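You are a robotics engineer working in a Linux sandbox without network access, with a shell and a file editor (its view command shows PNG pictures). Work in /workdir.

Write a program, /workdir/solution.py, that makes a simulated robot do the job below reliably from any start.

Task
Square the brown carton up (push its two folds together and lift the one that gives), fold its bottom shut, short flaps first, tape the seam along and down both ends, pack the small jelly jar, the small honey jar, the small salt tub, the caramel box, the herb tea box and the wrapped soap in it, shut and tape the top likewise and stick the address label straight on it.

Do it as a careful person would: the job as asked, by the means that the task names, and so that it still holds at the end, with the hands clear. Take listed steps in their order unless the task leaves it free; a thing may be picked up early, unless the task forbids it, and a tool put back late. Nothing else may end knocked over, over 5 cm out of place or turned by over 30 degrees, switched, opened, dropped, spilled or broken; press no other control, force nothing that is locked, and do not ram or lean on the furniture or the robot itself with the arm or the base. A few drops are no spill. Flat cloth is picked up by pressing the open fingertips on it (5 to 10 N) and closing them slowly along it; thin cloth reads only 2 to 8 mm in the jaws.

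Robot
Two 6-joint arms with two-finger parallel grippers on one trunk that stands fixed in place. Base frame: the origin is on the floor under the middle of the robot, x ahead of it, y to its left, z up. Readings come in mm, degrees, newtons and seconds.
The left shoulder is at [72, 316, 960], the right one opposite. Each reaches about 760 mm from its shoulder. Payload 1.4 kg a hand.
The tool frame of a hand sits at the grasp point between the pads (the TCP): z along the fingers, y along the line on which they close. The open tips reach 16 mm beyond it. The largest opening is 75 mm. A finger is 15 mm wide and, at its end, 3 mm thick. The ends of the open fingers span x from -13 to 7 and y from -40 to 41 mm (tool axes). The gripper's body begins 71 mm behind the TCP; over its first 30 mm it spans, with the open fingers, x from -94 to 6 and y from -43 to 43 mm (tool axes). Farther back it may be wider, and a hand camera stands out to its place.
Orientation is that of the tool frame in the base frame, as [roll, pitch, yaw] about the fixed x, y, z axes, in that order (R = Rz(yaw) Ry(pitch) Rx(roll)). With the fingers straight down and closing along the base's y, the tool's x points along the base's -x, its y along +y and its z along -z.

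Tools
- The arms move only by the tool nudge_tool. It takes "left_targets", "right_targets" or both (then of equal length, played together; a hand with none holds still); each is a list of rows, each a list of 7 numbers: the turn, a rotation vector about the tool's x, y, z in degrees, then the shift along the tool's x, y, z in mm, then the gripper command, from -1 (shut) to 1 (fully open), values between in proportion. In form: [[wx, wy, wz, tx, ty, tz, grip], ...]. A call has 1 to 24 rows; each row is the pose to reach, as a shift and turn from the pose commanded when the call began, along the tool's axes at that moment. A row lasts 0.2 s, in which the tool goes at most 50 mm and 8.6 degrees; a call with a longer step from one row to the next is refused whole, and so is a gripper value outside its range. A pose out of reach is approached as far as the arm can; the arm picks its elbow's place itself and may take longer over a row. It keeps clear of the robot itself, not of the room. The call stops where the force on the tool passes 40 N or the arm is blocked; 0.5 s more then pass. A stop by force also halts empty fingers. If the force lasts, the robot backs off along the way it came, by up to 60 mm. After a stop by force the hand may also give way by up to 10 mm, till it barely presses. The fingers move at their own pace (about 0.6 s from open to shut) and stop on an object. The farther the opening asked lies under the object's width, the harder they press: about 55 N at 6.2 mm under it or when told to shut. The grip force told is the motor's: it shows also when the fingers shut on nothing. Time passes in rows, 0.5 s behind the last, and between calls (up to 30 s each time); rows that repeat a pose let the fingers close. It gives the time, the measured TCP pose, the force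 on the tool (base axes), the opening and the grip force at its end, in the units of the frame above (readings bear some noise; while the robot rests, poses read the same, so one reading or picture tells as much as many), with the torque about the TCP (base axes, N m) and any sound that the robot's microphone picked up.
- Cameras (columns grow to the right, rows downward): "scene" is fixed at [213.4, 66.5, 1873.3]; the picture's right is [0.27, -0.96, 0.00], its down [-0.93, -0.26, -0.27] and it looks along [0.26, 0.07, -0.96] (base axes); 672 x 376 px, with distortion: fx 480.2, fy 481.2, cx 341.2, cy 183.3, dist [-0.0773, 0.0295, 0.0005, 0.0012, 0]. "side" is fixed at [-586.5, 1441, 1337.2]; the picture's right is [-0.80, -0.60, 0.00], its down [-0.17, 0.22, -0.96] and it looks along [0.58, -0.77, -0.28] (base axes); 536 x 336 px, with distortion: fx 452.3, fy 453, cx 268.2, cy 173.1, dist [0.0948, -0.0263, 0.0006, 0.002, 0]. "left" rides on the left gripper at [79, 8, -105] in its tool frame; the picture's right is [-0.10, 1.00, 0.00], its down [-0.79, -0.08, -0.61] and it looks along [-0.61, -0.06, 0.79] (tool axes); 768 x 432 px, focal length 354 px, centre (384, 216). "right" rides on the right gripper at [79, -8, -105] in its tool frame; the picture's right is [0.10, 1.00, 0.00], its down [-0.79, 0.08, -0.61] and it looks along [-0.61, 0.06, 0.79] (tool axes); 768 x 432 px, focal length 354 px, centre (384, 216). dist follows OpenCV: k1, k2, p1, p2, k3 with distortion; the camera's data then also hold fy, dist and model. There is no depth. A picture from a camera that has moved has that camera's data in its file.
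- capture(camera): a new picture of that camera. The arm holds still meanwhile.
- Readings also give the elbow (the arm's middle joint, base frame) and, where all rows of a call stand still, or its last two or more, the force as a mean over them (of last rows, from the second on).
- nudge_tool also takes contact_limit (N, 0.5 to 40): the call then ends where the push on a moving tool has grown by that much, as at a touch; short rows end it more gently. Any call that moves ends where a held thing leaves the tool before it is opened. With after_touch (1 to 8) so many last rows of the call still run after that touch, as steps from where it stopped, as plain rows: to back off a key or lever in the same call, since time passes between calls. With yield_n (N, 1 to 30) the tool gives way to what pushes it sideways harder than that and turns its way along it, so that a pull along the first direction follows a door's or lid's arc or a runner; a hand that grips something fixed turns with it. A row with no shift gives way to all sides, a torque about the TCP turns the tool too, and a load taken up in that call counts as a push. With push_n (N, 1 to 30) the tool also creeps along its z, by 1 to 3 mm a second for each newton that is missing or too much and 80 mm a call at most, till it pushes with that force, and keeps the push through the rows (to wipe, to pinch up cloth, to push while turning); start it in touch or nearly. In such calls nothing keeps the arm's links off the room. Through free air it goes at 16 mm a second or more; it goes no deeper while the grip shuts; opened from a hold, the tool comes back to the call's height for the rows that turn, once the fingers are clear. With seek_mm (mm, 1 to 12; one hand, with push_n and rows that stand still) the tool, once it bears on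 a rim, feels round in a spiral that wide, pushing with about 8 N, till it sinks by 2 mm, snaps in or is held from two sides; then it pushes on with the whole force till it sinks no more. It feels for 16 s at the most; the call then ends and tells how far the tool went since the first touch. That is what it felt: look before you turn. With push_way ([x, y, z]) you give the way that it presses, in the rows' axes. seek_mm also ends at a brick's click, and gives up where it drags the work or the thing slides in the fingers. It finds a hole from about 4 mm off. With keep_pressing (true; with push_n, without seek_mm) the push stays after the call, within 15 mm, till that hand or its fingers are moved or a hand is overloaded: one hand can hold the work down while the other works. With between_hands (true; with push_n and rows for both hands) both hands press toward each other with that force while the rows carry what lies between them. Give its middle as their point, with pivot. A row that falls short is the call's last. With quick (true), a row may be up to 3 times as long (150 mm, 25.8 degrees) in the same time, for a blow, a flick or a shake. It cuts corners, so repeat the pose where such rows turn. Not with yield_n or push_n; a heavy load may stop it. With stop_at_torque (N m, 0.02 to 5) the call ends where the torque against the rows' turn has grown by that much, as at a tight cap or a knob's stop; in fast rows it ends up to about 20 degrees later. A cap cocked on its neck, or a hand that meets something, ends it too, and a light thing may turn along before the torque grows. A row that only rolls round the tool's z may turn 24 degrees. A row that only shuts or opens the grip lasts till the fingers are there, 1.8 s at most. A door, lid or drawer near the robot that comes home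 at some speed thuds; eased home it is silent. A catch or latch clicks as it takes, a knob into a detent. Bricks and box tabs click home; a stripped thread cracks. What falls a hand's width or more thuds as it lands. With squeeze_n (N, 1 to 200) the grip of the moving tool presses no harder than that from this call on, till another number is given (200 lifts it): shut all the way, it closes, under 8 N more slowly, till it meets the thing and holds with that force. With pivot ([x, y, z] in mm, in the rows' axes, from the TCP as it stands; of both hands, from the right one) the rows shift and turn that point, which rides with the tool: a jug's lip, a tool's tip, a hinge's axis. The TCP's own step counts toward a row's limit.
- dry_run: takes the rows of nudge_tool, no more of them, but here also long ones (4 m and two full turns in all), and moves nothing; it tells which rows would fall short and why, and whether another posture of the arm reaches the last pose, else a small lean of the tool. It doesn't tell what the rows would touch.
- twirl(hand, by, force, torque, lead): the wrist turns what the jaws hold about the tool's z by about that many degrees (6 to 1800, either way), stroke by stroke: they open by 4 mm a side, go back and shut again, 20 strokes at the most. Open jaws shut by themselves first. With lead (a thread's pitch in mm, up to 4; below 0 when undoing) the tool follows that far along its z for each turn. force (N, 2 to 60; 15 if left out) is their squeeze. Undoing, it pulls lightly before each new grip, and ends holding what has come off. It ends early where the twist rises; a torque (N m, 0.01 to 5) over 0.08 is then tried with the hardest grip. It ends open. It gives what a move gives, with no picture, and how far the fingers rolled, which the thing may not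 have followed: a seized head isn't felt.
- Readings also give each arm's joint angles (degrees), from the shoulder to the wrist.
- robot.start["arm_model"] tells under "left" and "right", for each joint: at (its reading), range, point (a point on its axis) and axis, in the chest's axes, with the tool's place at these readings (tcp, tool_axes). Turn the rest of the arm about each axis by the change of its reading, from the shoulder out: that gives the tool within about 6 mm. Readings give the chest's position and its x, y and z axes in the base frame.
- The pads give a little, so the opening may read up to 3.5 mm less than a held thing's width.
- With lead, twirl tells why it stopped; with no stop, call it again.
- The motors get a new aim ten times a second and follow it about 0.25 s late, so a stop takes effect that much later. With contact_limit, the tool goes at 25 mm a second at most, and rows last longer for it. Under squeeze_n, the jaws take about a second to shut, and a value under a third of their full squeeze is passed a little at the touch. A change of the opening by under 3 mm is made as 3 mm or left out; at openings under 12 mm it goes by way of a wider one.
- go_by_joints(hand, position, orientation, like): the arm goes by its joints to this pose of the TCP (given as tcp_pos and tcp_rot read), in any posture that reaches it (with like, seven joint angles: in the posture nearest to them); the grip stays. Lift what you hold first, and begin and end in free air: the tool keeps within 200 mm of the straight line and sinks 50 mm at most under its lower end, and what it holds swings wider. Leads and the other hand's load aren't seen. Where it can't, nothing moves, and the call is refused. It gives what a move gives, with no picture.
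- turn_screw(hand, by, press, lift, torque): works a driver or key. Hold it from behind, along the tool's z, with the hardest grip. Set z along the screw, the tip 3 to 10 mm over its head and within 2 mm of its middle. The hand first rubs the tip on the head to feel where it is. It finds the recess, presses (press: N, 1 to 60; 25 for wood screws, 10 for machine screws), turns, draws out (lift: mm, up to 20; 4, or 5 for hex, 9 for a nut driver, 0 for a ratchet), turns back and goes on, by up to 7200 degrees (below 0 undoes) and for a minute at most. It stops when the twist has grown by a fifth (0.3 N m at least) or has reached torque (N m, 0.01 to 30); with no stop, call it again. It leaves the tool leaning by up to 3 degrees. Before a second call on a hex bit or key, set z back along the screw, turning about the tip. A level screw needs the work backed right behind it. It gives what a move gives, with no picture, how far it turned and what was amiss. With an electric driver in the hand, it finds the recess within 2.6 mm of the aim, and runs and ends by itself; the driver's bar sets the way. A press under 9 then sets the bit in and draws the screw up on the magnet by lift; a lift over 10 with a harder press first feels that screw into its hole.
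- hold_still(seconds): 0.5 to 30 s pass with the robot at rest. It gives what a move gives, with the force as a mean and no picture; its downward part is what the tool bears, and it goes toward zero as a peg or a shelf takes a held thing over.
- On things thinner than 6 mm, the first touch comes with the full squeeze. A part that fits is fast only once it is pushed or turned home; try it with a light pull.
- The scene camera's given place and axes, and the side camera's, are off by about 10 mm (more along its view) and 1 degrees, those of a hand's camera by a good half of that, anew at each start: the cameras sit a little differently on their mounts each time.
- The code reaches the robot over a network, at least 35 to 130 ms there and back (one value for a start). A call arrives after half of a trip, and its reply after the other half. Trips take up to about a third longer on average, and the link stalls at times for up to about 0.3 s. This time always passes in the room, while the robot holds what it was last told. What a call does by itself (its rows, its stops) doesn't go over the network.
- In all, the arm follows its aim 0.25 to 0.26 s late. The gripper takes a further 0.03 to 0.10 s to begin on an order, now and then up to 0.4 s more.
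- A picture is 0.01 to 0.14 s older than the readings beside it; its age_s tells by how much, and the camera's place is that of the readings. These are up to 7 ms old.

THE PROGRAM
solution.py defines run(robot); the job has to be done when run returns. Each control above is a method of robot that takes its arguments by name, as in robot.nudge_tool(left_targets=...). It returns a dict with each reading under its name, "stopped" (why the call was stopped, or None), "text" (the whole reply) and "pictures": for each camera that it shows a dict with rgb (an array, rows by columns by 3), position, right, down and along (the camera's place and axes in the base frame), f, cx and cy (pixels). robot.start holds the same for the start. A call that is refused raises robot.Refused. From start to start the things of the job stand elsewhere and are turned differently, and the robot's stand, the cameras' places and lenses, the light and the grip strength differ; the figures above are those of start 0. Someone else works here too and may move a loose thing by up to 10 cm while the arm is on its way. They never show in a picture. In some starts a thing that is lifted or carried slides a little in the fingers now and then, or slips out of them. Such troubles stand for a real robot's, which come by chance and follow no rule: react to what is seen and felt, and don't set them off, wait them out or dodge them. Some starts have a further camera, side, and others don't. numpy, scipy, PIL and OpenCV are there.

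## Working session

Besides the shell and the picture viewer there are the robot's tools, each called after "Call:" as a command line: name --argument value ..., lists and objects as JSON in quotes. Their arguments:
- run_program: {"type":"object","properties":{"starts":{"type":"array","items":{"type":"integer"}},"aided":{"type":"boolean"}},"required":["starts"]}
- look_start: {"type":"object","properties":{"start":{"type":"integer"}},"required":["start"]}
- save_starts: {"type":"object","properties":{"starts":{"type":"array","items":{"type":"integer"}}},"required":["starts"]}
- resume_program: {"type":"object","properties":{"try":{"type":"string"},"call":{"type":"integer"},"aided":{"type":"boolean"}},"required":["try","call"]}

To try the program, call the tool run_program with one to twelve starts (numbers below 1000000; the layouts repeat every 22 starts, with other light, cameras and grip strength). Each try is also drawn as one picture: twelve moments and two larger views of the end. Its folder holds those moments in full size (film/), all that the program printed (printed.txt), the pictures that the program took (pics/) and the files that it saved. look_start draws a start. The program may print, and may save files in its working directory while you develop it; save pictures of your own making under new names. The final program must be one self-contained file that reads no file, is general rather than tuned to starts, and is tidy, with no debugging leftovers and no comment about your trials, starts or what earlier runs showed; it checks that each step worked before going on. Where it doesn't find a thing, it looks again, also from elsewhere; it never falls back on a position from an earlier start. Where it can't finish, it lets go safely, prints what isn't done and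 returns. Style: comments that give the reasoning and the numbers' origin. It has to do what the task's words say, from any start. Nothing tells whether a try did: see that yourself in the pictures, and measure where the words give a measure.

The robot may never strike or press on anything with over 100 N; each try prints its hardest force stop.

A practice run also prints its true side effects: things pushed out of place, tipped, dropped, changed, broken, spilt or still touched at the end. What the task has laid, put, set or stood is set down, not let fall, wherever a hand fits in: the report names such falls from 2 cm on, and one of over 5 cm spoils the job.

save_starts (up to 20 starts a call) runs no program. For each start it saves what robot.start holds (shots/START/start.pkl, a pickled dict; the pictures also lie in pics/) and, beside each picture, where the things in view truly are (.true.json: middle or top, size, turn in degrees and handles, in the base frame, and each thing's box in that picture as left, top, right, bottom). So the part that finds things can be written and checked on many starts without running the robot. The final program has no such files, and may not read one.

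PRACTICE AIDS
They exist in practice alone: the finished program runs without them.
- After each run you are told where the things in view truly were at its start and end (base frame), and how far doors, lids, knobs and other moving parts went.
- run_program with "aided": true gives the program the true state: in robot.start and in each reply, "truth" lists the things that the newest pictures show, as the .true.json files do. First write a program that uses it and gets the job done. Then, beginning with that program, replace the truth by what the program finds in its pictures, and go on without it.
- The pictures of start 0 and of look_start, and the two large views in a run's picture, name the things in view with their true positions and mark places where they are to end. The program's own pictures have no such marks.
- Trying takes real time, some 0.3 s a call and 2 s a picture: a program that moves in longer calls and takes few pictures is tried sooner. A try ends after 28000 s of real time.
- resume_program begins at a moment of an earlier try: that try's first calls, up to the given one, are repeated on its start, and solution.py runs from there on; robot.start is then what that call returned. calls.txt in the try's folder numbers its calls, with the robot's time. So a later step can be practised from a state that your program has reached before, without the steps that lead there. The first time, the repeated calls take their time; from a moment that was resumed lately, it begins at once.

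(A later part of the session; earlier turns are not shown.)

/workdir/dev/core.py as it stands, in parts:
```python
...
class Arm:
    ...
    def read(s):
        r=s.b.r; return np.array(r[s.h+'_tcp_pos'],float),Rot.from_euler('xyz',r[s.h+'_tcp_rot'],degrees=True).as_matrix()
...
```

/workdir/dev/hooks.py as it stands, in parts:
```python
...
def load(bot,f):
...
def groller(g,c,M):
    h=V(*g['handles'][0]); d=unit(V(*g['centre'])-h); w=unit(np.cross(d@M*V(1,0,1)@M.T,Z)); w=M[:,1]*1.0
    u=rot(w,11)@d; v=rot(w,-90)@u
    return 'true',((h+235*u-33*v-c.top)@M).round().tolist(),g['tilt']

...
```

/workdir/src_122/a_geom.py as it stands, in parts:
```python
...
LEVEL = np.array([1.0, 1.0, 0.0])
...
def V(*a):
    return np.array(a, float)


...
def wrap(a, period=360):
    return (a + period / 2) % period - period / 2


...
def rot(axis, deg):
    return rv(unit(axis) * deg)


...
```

```bash
cd /workdir; awk '/CKPT seal /,/CKPT turn/' runs/122_start129/log.txt | cut -c1-140 | sed -n '/^   r 30[5-9]/,$p' | grep -v "^   r rip" | head -60; ls runs/122_start129/pics | wc -l; cat src/j_turn.py src/l_label.py
```

```text
   r 305 [-1. -0. 21.] e [-1. -0.  0.] p [ -1.  -0. -11.] L [-413.  184.   76.]
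   r 306 [-18.  -0.  21.] e [-2. -0. -0.] p [ -1.  -0. -11.] L [-413.  184.   76.]
   r 307 [-34.  -1.  21.] e [-1. -1. -1.] p [ -1.  -0. -11.] L [-413.  184.   76.]
   r 308 [-50.  -1.  20.] e [ 0. -1. -0.] p [ -1.  -0. -11.] L [-413.  184.   76.]
   r 309 [-68.  -1.  20.] e [-2. -1. -0.] p [ -1.   0. -11.] L [-413.  184.   76.]
   r 310 [-81.  -2.  20.] e [ 2. -2. -0.] p [ -1.   0. -11.] L [-413.  184.   76.]
   r 311 [-95.  -1.  19.] e [ 4. -1. -1.] p [ -1.   0. -11.] L [-414.  184.   76.]
   r 312 [-105.    0.   14.] e [-6.  0. -6.] p [-1.  0. -0.] L [-414.  184.   76.]
   r 313 [-102.   -3.   15.] e [-3. -3. -9.] p [0. 0. 0.] L [-414.  184.   76.]
      roller [-102.   -3.   15.] f [-0. -1.  1.] gun ('true', [-104.0, 16.0, 14.0], 93)  [471, -47, 891] yaw -34.0 tilt None; bb=90 fb=90 lb
   r 315 [-142.   -0.  -13.] e [-2. -0. -2.] p [0. 0. 0.] L [-414.  184.   76.]
beside 45.129937369768264 42.60049414118724 [486.3 -44.9 899. ] [-0.  -0.6 -0.8]
#316 t433 go<brace | l [486 -44 932] e[ 0  1 -2] f[-0.5 -0.5  0.1] g0
#317 t435 brace<tape | l [482 -47 909] e[-4 -2  9] f[  0.4  -1.2 -20.8] g0
   r 318 [-141.   -1.  -13.] e [-1. -1. -2.] p [0. 0. 0.] L [-2.  5. 10.]
   r 319 [-135.   -0.  -13.] e [ 1. -0. -1.] p [0. 0. 0.] L [-2.  6. 10.]
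   r 320 [-134.    4.  -13.] e [-5.  4. -2.] p [0. 0. 1.] L [-2.  5. 10.]
   r 321 [-134.    5.  -12.] e [-6.  5. -1.] p [ 0. -1.  1.] L [-3.  6.  9.]
   r 322 [-135.   -0.  -12.] e [-1. -0. -1.] p [ 2. -1.  1.] L [-3.  7.  9.]
   r 323 [-136.    0.  -11.] e [-1.  0. -0.] p [ 5. -1.  1.] L [-2.  6. 10.]
   r 324 [-136.    2.  -10.] e [-0.  2.  2.] p [ 9. -1.  1.] L [-1.  6. 10.]
   r 325 [-136.    5.  -19.] e [0. 5. 7.] p [ 9. -1.  1.] L [-1.  7. 10.]
   r 326 [-136.    2.  -36.] e [0. 2. 5.] p [ 9. -2.  1.] L [-1.  7. 10.]
   r 327 [-136.    2.  -54.] e [0. 2. 2.] p [ 9. -2.  0.] L [-1.  7. 10.]
   ! 328  heard: snap
   r 328 [-136.   -2.  -58.] e [-1. -2. -1.] p [ 9. -2.  0.] L [-1.  7. 10.]
   r 329 [-139.    4.  -47.] e [-2.  4.  9.] p [ 9. -2.  0.] L [-1.  7. 10.]
   r 330 [-150.    2.  -51.] e [-3.  2.  5.] p [0. 0. 0.] L [-2.  7. 10.]
   r 331 [-152.   -1.  -14.] e [-1. -1. -3.] p [0. 0. 0.] L [-2.  6. 10.]
   r 332 [-141.    2.  -18.] e [-1.  2.  1.] p [0. 0. 0.] L [-2.  6. 11.]
   r 333 [-134.    0.  -19.] e [ 1.  0. -0.] p [ 0. -0.  0.] L [-3.  6.  9.]
   r 334 [-132.    4.  -19.] e [-4.  4. -0.] p [ 0. -0.  0.] L [-3.  6.  9.]
   r 335 [-132.    4.  -19.] e [-5.  4. -1.] p [ 0. -1.  1.] L [-2.  6. 10.]
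   r 336 [-134.   -0.  -19.] e [-1. -0. -1.] p [ 2. -1.  1.] L [-2.  7.  9.]
   r 337 [-135.    1.  -19.] e [-2.  1. -1.] p [ 5. -1.  1.] L [-2.  7. 10.]
   r 338 [-135.    2.  -17.] e [0. 2. 1.] p [10. -1.  1.] L [-1.  6. 10.]
   r 339 [-135.    3.  -20.] e [0. 3. 6.] p [10. -1.  1.] L [-1.  7. 10.]
   r 340 [-135.    3.  -38.] e [-0.  3.  3.] p [10. -2.  0.] L [-1.  7. 10.]
   r 341 [-135.    0.  -54.] e [0. 0. 2.] p [10. -2.  0.] L [-1.  6. 10.]
   ! 342  heard: snap
   r 342 [-136.   -1.  -56.] e [-1. -1. -0.] p [10. -2. -0.] L [-1.  7. 10.]
   r 343 [-136.    5.  -46.] e [-0.  5. 11.] p [10. -2. -0.] L [-1.  7. 10.]
   r 344 [-136.    5.  -45.] e [ 0.  5. 11.] p [10. -1. -1.] L [-1.  6. 10.]
   r 345 [-135.    5.  -44.] e [ 0.  5. 12.] p [10. -1. -2.] L [-1.  6. 10.]
   r 346 [-147.    3.  -51.] e [-2.  3.  5.] p [0. 0. 0.] L [-2.  7. 10.]
      roller [-147.    3.  -51.] f [-1. -2.  2.] gun ('true', [-151.0, 12.0, -53.0], 95)  [471, -48, 891] yaw -34.0 tilt None; bb=90 fb=90 l
   r 348 [-159.   -3.  -52.] e [-1. -3. -4.] p [0. 0. 0.] L [-2.  6. 10.]
#349 t470 lift<seal | l [484 -47 942] e[-2 -2 -7] f[-0.4  1.1  1.6] g0
#350 t473 go<rest | l [245 331 974] e[ 1  1 -1] f[-0.5  0.3 -0.1] g0
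#353 t485 go<lay_gun | r [ 519 -400  827] e[ 0 -3  1] f[ 0.9  0.9 -0.9] g22
#354 t487 lay_gun<put_gun | r [ 523 -400  732] e[ 3 -3  3] f[ 0.3  0.6 -1. ] g22 CLEAR-8
#355 t488 lay_gun<put_gun | r [ 525 -399  732] e[ 5 -2  5] f[ 0.1  0.2 -2.2] g22
#356 t489 lay_gun<put_gun | r [ 520 -399  725] e[ 1 -2 -2] f[ 0.3  0.2 -1.1] g74
#357 t491 lay_gun<put_gun | r [ 518 -399  812] e[-1 -2 -5] f[-0.3 -0.4  0.8] g74
#358 t493 go<watch | l [304 233 985] e[-2  0 -2] f[ 0.2 -0.4  1.1] g75
#359 t498 go<watch | r [ 307 -233  986] e[ 0  0 -1] f[-0.6 -0.3  0.2] g74
    recognise on flaps [0.77] [473. -40. -34.  90.  90.  90.  90.  90.]
#363 t502 go<peek | r [ 588 -237  928] e[-1  0 -1] f[-0.4 -0.2  0.9] g74
#365 t505 go<watch | r [ 306 -232  987] e[0 1 0] f[-0.4 -0.5 -0.3] g74
    saw carton [473. -41. -34.  90.  90.  90.  90.  90.] moved 0 sup 0.78/333 cpu 0.2 err None  c [425, -107, 846] yaw -34.0 tilt 90; cin [4
408
# =====================================================================================
# Turning the carton over. On its flaps it offers nothing to grip, so it is pinched by its long walls
# and rolled onto its far end. The fingers' backs are slippery: the right hand bears it with the edge
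# of a pad, and the left fingertip only backs that up. On end, it is taken by a flap.
# =====================================================================================
PAD = V(-3, -37.5, 16)  # the end of the right hand's outer pad
SQUEEZE = 6.0  # from about 9 N on, the soft arms twist aside
# The pinch, 30 mm from the top and the near end, as the carton rolls over the flaps' edge: how far along the
# seam from the carton's middle, how high, and how far the right hand leans back. It turns with the carton at first.
ROLL = ((-80, 149, 58), (-78, 175, 54), (-72, 205, 45), (-62, 231, 30), (-45, 250, 12), (-10, 245, 10), (25, 232, 10),
        (55, 215, 10), (75, 200, 10), (88, 187, 10))


def backing_axes(bot):
    """The left tool's axes against the seam. It leans well into its wall and stays beside what the carton sweeps."""
    x, turn = bot.carton.x, rot(Z, bot.carton.x[2])
    Rs = V(*[rot(z, spin) @ frame(z, Y) for tilt in (45, 55, 65) for az in range(-90, -39, 10) for spin in range(0, 360, 20)
             for z in [toward(az) * sind(tilt) - Z * cosd(tilt)]])
    spots = local(x, [(along, HALF + off, height) for along, height, _ in ROLL[::3] for off in (0, 25)])
    swept = block(local(x, 150 * Z), (250, HALF, 200), turn)
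    merit = bot.rate(bot.left, spots - (turn @ Rs @ TIP)[:, None], (turn @ Rs)[:, None], 0, fixtures(bot) + [swept], 12, other=((), ()))
    return Rs[(merit - 20 * Rs[:, 1, 2]).argmax()]


def bearing(x, along, height, lean, off):
    """The right pad's place and the tool axes. The pad bites while it is within about 40 degrees of the wall."""
    return (local(x, (along, -HALF - off, height)),
            rot(Z, x[2]) @ frame(Y * sind(40) + (X * sind(lean) - Z * cosd(lean)) * cosd(40), Y))


def first_pinch(carton):
    p, R = bearing(carton.x, *ROLL[0], 10)
    return p - R @ PAD, R


def tip_over(bot):
    L, R, carton = bot.left, bot.right, bot.carton
    backing = backing_axes(bot)

    def ways(along, height, lean, off=0, force=0):
        turn = rot(Z, carton.x[2])
        # Pushing a little higher, the left finger keeps its side from sagging.
        return {L: (local(carton.x, (along, HALF + off, height + 6)), turn @ backing, -1, -force * turn[:, 1]),
                R: (*bearing(carton.x, along, height, lean, off), 1, force * turn[:, 1])}

    def pinch(*step):
        ran = bot.play({arm: arm.plan([way], point, rows=3) for (arm, way), point in zip(ways(*step).items(), (TIP, PAD))})
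        return ran and abs(norm(L.at(TIP) - R.at(PAD)) - 2 * (HALF + step[3])) < 25

    hover(bot, carton, lambda: {arm: (*way[:3], point) for (arm, way), point in zip(ways(*ROLL[0], 24).items(), (TIP, PAD))}, within=15)
    for off, force in ((10, 0), (-1, 0), (0, 2), (0, SQUEEZE)):
        pinch(*ROLL[0], off, force)
    for along, height, lean in ROLL:
        if not pinch(along, height, lean, 0, SQUEEZE):
            break
    for step in ((height, lean, 0, 2), (height + 3, lean, 0), (height + 20, lean + 10, 25)):
        pinch(along, *step)
    recognise(bot, Carton((*local(carton.x, X * 66)[:2], carton.x[2], 90, 0, 0, 0, 0), 'on end'), carton)


def turn_over(bot):
    for _ in range(6):
        if bot.carton.state == 'upright':
            return
        if bot.carton.state == 'on flaps':
            shove(bot, bot.places['bottom'] + 12 * X)  # nearer, the hand's camera meets the robot's body
            tip_over(bot)
        elif stand(bot, bot.right, bot.places['packing'], 'upright'):
            let_go(bot, bot.right)
            recognise(bot, bot.carton)
    raise Failed('the carton could not be turned over')
# =====================================================================================
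# The label. It is taken by the end that overhangs its feeder, and laid along one long flap as the instructions show.
# =====================================================================================
FREE = 99.0  # its length beyond the fingertips
SAG = 13.0  # how much steeper than the fingers it hangs
SPOT = V(0, 33, 0)  # its middle on the carton's top


def label_axes(az, lean, side):
    return frame(toward(az) * cosd(lean) - Z * sind(lean), side * Z)


def take_label(bot):
    """Takes the label over the carton. Tells on which side of the hand its face is."""
    L, label, carton = bot.left, bot.label, bot.carton

    def way(lean, side):
        p, d = local(label.x, (57 - FREE, 0, label.height)), toward(label.x[2])
        return V(p - d * 28 + Z * 8, p - d * 18, p, p + d * 15 + Z * 60, p + d * 15 + Z * 110), label_axes(label.x[2], lean, side)

    def merit(lean, side):
        ps, R = way(lean, side)
        return bot.rate(L, (ps - R @ TIP)[None], R, 36, bot.obstacles(label))[0] - 0.3 * lean

    for _ in range(3):
        lean, side = max(((lean, side) for lean in range(15, 46, 5) for side in (1, -1)), key=lambda choice: merit(*choice))
        hover(bot, label, lambda: {L: (way(lean, side)[0][0], way(lean, side)[1], opening(36), TIP)})
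        ps, R = way(lean, side)
        bot.play({L: L.plan([(p, R) for p in ps[1:3]], TIP, step=10)})
        bot.play({L: L.plan([(None, None, -1)])}, squeeze_n=200)
        bot.play({L: L.plan([(p,) for p in ps[3:]], TIP, step=12)})
        L.held = V(*[(*(TIP + V(x, 0, z)), 22) for x in (-20, 20) for z in (20, 50, 80)])
        hover(bot, carton, lambda: {L: (over_label(carton, 30 + SAG) + Z * 25, label_axes(carton.x[2], 30, side), None, TIP)},
              [bot.right])
        total, count = sightings([bot.look()], white, local(label.x, label.probes()[0][0]))
        LOG('   feeder', total.sum(), count.sum())  #D
        if total.sum() <= 0.3 * count.sum():
            return side
        L.held = None
    raise Failed('the label did not come off its feeder')


def on_top(carton, along, left=0, up=0):
    """A point given from the middle of the label's place."""
    return carton.top + rot(Z, carton.x[2]) @ (SPOT + V(along, left, up))


def over_label(carton, slope):
    """The fingertips' place when the label's far end is on its spot and the label rises from there at this slope."""
    return on_top(carton, 57 - FREE * cosd(slope), up=3 + FREE * sind(slope))


def lay_label(bot, side):
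    """The far end touches first. From then on the fingers come down round it, so that the label neither drags nor buckles.

    The right fingertips hold it while the left ones slip off.
    """
    L, R, carton = bot.left, bot.right, bot.carton
    lt(bot, 'scene', 'right')  #D
    bot.play({L: L.plan([(over_label(carton, slope), label_axes(carton.x[2], 30, side)) for slope in (30 + SAG, 35, 26, 17, 9, 2)],
                        TIP, rows=3)})
    L.held = None
    A = R.reaching(leaning(30, carton.x[2] + 120, carton.x[2] - 60), on_top(carton, 40), on_top(carton, 40, up=35), point=TIP)
    bot.go(R, on_top(carton, 40, up=35), A, -1, point=TIP)
    bot.play({R: R.plan([(on_top(carton, 40), None, None, -2 * Z), (None, None, None, -8 * Z)], TIP, rows=3)})
    bot.move(L, over_label(carton, 2) + Z * 6, grip=opening(14), point=TIP, rows=3)
    bot.move(L, over_label(carton, 2) + Z * 8 - toward(carton.x[2]) * 45, point=TIP, step=8)
    lift(bot, L, R, height=30)
    lt(bot, 'scene', 'left')  #D


def rub_label(bot, side):
    """Rubs the label on in lines as wide as a finger. That would drag the carton, so the right hand weighs it down."""
    L, R, carton = bot.left, bot.right, bot.carton
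    A, drag, spot = label_axes(carton.x[2], 45, side), -2 * toward(carton.x[2]), on_top(carton, 75, -75)
    bot.move(R, spot + Z * 25, R.reaching(R.aim[1], spot, point=TIP), point=TIP)
    bot.play({R: R.plan([(spot, None, None, -2 * Z), (None, None, None, -18 * Z)], TIP, rows=3)})
    spot = R.at(TIP)
    for left in (0, 15, -15, 30, -30):
        bot.move(L, on_top(carton, 52, left, 18), A, -1, point=TIP)
        bot.play({L: L.plan([(on_top(carton, 52, left, 1), A, None, -Z), (None, None, None, -5 * Z)]
                            + [(on_top(carton, along, left, 1), None, None, drag - 5 * Z) for along in (25, 0, -25, -52)]
                            + [(on_top(carton, -58, left, 18), None, None, 0 * X)], TIP, rows=2)})
        if norm(R.at(TIP) - spot) > 10:
            break
    lift(bot, L, R, height=40)
    watch(bot, L, R)
    lt(bot, 'scene', 'left', 'right')  #D


def stick_label(bot):
    for _ in range(3):
        if astray(bot.carton, bot.places['top']) > 60:
            shift_parcel(bot, bot.places['top'])
    side = take_label(bot)
    lay_label(bot, side)
    rub_label(bot, side)
    follow(bot, bot.carton, None, *bot.arms)
    stuck = Label(bot.carton.top[2] - TABLE)
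    seen = stuck.confirm([bot.look(camera) for camera in (None, *bot.arms)], [], on_top(bot.carton, 0) * LEVEL + Z * bot.carton.x[2])
    LOG('   label', seen, stuck.support, stuck.x - bot.carton.x[:3])  #D
    if not seen or abs(stuck.x[2] - bot.carton.x[2]) > 8:
        raise Failed('the label does not lie straight on the carton')
```

```bash
cd /workdir; export OMP_NUM_THREADS=1; cat > dev/lat.py <<'E'
exec(open('/workdir/dev/off.py').read())
import re
allv=[]
for run in sys.argv[1:]:
  for d in sorted(glob.glob(f'/workdir/runs/{run}_start*')):
    try: Ls=pickle.load(open(d+'/pics.pkl','rb'))
    except Exception: continue
    o={'seal':[],'seal2':[]}
    for L in Ls:
        if L['stage'] not in o or L['cam']!='scene': continue
        T={t['name']:t for t in L['r']['truth']}
        g,c=T.get('red tape gun'),T.get('brown carton inside')
        if not g or not c or g['tilt']<60: continue
        class C: top=V(c['top'][0],c['top'][1],899 if L['stage']=='seal' else 827)
        yaw=wrap(c['yaw']+32,180)-32; M=rot(Z,yaw)
        r=groller(g,C,M)[1]; est=[t[3] for t in L['things'] if t[0]=='Carton'][0]
        de=(V(est[0],est[1],0)-C.top*LEVEL)@M
        o[L['stage']].append(f'{r[0]:.0f}:{r[1]:+.0f}({de[1]:+.0f},{g["tilt"]})'); allv.append(r[1])
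    print(d[-12:],' '.join(o['seal']),'|',' '.join(o['seal2']))
print(np.percentile(allv,[0,5,25,50,75,95,100]))
E
python3 dev/lat.py 122 117
```

```text
122_start121 -91:-0(-2,90) -140:-3(-1,91) | 
122_start122 -141:-2(-1,91) | 141:+5(-1,92) -104:+4(-1,91) -146:+5(-1,92)
122_start123 143:+5(-2,91) -97:+5(-1,91) -142:+4(+2,92) | 141:+6(+0,91) -103:+6(+1,90) -145:+3(+1,91)
122_start124 143:-2(-6,92) -93:+3(-4,91) -143:+3(-3,92) | 141:+3(-2,92) -100:-0(-2,91) -141:-1(-2,92)
122_start125 147:-3(-5,92) -86:+0(-2,90) -144:-3(-0,91) | 145:-0(-4,93) -101:+2(-4,91) -147:+0(-4,92)
122_start126 141:-4(-5,91) -94:+1(-4,91) -143:-3(-2,91) | 135:+2(-1,92) -104:+2(-0,91) -147:+4(-0,92)
122_start127 137:+0(-4,90) -89:+2(-2,89) -139:+3(+1,90) | 130:+1(-2,90) -105:+1(-2,89) -144:+0(-2,91)
122_start128 -94:+3(+1,90) -141:+6(+3,91) | 140:+4(-1,92) -104:+0(-0,91) -147:+2(-0,91)
122_start129 139:+14(-1,96) -92:+17(+0,93) -140:+13(+1,95) | 136:+7(+0,91) -104:+6(+0,90) -147:+6(+0,91)
122_start130 139:+4(-1,92) -90:+3(-0,90) -139:+1(+3,91) | 136:+6(-0,92) -101:+3(-0,91) -142:+3(-0,91)
122_start131 149:+14(-2,96) -79:+11(-2,93) -146:+15(+0,96) 146:+4(-2,91) -87:+2(-2,89) -139:+2(-1,90) | 146:+4(-1,92) -102:+2(-1,90) -144:+5(-1,92)
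122_start141 -95:+8(+2,91) -135:+6(+3,92) | 143:+7(+2,92) -105:+6(+2,91) -154:+5(+2,92)
117_start110 -86:+3(-4,91) -142:+3(-3,92) | 141:+4(-2,91) -104:+1(-2,90) -146:+3(-2,91)
117_start111  | 
117_start112 144:+3(-3,91) -88:+1(-2,90) -142:-2(-0,92) | 138:+3(+1,92) -100:+3(+1,91) -149:+3(+1,92)
117_start113 145:-3(-4,92) -91:+1(-4,91) -143:-3(-3,92) | 140:+4(-3,91) -106:+0(-3,91) -147:-1(-3,91)
117_start114 143:-2(+1,91) -95:+2(+2,90) -141:+2(+3,91) | 139:+2(+1,91) -105:+5(+1,91) -144:+5(+2,91)
117_start115 152:+3(+0,92) -92:+5(+1,90) -147:+14(+3,92) | 148:+7(-1,92) -98:-1(-1,91) -144:+2(-1,91)
117_start116 -89:+1(-2,91) -138:+0(-1,91) | 130:+2(-3,91) -104:+3(-3,91) -142:+4(-3,92)
117_start117 -90:+1(-1,90) -147:+1(+2,91) | 135:+2(-1,91) -103:+2(-1,90) -145:+4(-1,91)
117_start118 -84:-1(-5,91) -142:-2(-4,91) | 133:+2(-4,91) -104:+3(-4,90) -145:+3(-4,91)
117_start119  | 
117_start120 148:+7(-3,95) -83:+12(-4,93) -132:+10(-2,94) | 139:+2(-4,91) -107:+2(-5,90) -145:+4(-5,91)
/117_start90 145:-3(-2,91) -91:-0(-1,90) -140:-5(-0,91) | 139:+6(+1,91) -106:+7(+1,90) -149:+9(+1,91)
[-5.  -3.   1.   3.   5.  11.9 17. ]
```

```bash
cd /workdir && ls && ls src && wc -l src/*.py && diff -r src src_122
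```

```text
build.py
chk.py
dev
mont.py
pics
runs
shots
solution.py
src
src_107
src_108
src_112
src_114
src_115
src_117
src_122
start0
v
a_geom.py
b_arm.py
c_see.py
d_things.py
e_survey.py
f_carry.py
g_open.py
h_fold.py
i_tape.py
j_turn.py
k_pack.py
l_label.py
z_run.py
   226 src/a_geom.py
   349 src/b_arm.py
   302 src/c_see.py
   350 src/d_things.py
   183 src/e_survey.py
   133 src/f_carry.py
   340 src/g_open.py
   374 src/h_fold.py
   370 src/i_tape.py
    71 src/j_turn.py
   133 src/k_pack.py
   103 src/l_label.py
    57 src/z_run.py
  2991 total
diff -r src/d_things.py src_122/d_things.py
200,206c200,203
< # Length, width and height; if it is round, the radii of its foot, shoulder and lid; the colours of its top and its sides.
< GOODS = {'herb tea box': (V(50, 50, 64), None, leaf, leaf),
<          'jelly jar': (V(52, 52, 62), (26, 26, 24), gold, red),
<          'salt tub': (V(50, 50, 60), (24, 25.5, 25.5), brown, blue),
<          'caramel box': (V(52, 40, 60), None, vivid, orange),
<          'honey jar': (V(52, 52, 62), (26, 26, 24), gold, amber),
<          'soap': (V(54, 42, 34), None, white, None)}
---
> # Length, width and height, whether it is round, the colour of its top and that of its sides.
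> GOODS = {'herb tea box': (V(50, 50, 64), False, leaf, leaf), 'jelly jar': (V(52, 52, 62), True, gold, red),
>          'salt tub': (V(50, 50, 60), True, brown, blue), 'caramel box': (V(52, 40, 60), False, vivid, orange),
>          'honey jar': (V(52, 52, 62), True, gold, amber), 'soap': (V(54, 42, 34), False, white, None)}
213c210
<         self.size, self.radii, self.top, self.side = GOODS[name]
---
>         self.size, self.round, self.top, self.side = GOODS[name]
215d211
<         self.round = self.radii is not None
223c219
<             return local(x, np.concatenate([ring(r, z, 20) for r, z in zip(self.radii, (0, height - 12, height))]))
---
>             return local(x, np.r_[ring(width / 2, 0, 20), ring(width / 2, height - 12, 20), ring(24, height, 20)])
diff -r src/f_carry.py src_122/f_carry.py
26,28c26,27
<     settled = False
<     for _ in range(5):
<         R, before = choose(), item.x
---
>     for _ in range(4):
>         R, yaw = choose(), item.x[2]
30,33c29
<         moved = 0 if settled else follow(bot, item, arm)
<         turn = 0 if item.round else wrap(item.x[2] - before[2], 90)
<         settled = moved == np.inf and norm(item.x[:2] - before[:2]) < 10  # it is there, but only to be made out from farther off
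<         if moved > 25 or abs(turn) > 20:
---
>         if follow(bot, item, arm) > 25 or not item.round and abs(wrap(item.x[2] - yaw, 90)) > 20:
35c31
<         R = rot(Z, turn) @ R
---
>         R = R if item.round else rot(Z, wrap(item.x[2] - yaw, 90)) @ R
```

```bash
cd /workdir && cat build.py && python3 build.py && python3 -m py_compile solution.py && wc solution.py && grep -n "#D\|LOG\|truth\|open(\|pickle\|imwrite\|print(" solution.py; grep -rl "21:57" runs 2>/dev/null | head
```

```text
"""build.py [dev main file]: solution.py = src/*.py (+ dev hooks + main)"""
import glob,sys
s='\n\n\n'.join(open(f).read().strip() for f in sorted(glob.glob('/workdir/src/*.py')))+'\n'
if not sys.argv[1:]: s=''.join(l for l in s.splitlines(True) if not l.rstrip().endswith('#D'))
if sys.argv[1:]: s+='\n\n'+open('/workdir/dev/hooks.py').read()+'\n'+open(sys.argv[1]).read()
compile(s,'solution.py','exec'); open('/workdir/solution.py','w').write(s); print(s.count('\n'),'lines')
import dis,builtins,types,os
os.chdir('/tmp'); G={'__name__':'x'}; code=compile(s,'solution.py','exec'); exec(code,G)
def scan(c):
    for i in dis.get_instructions(c):
        if i.opname=='LOAD_GLOBAL' and i.argval not in G and not hasattr(builtins,i.argval): print('UNDEFINED',i.argval,'in',c.co_name)
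    for k in c.co_consts:
        if isinstance(k,types.CodeType): scan(k)
scan(code)
2985 lines
  2985  20846 145490 solution.py
1371:    With so little outline a fit may settle beside the truth, so it is begun from several poses.
2981:            print(f'Stopped: {trouble}. Not done: ' + ', '.join(name for name, _ in STEPS[i:]) + '.')
```

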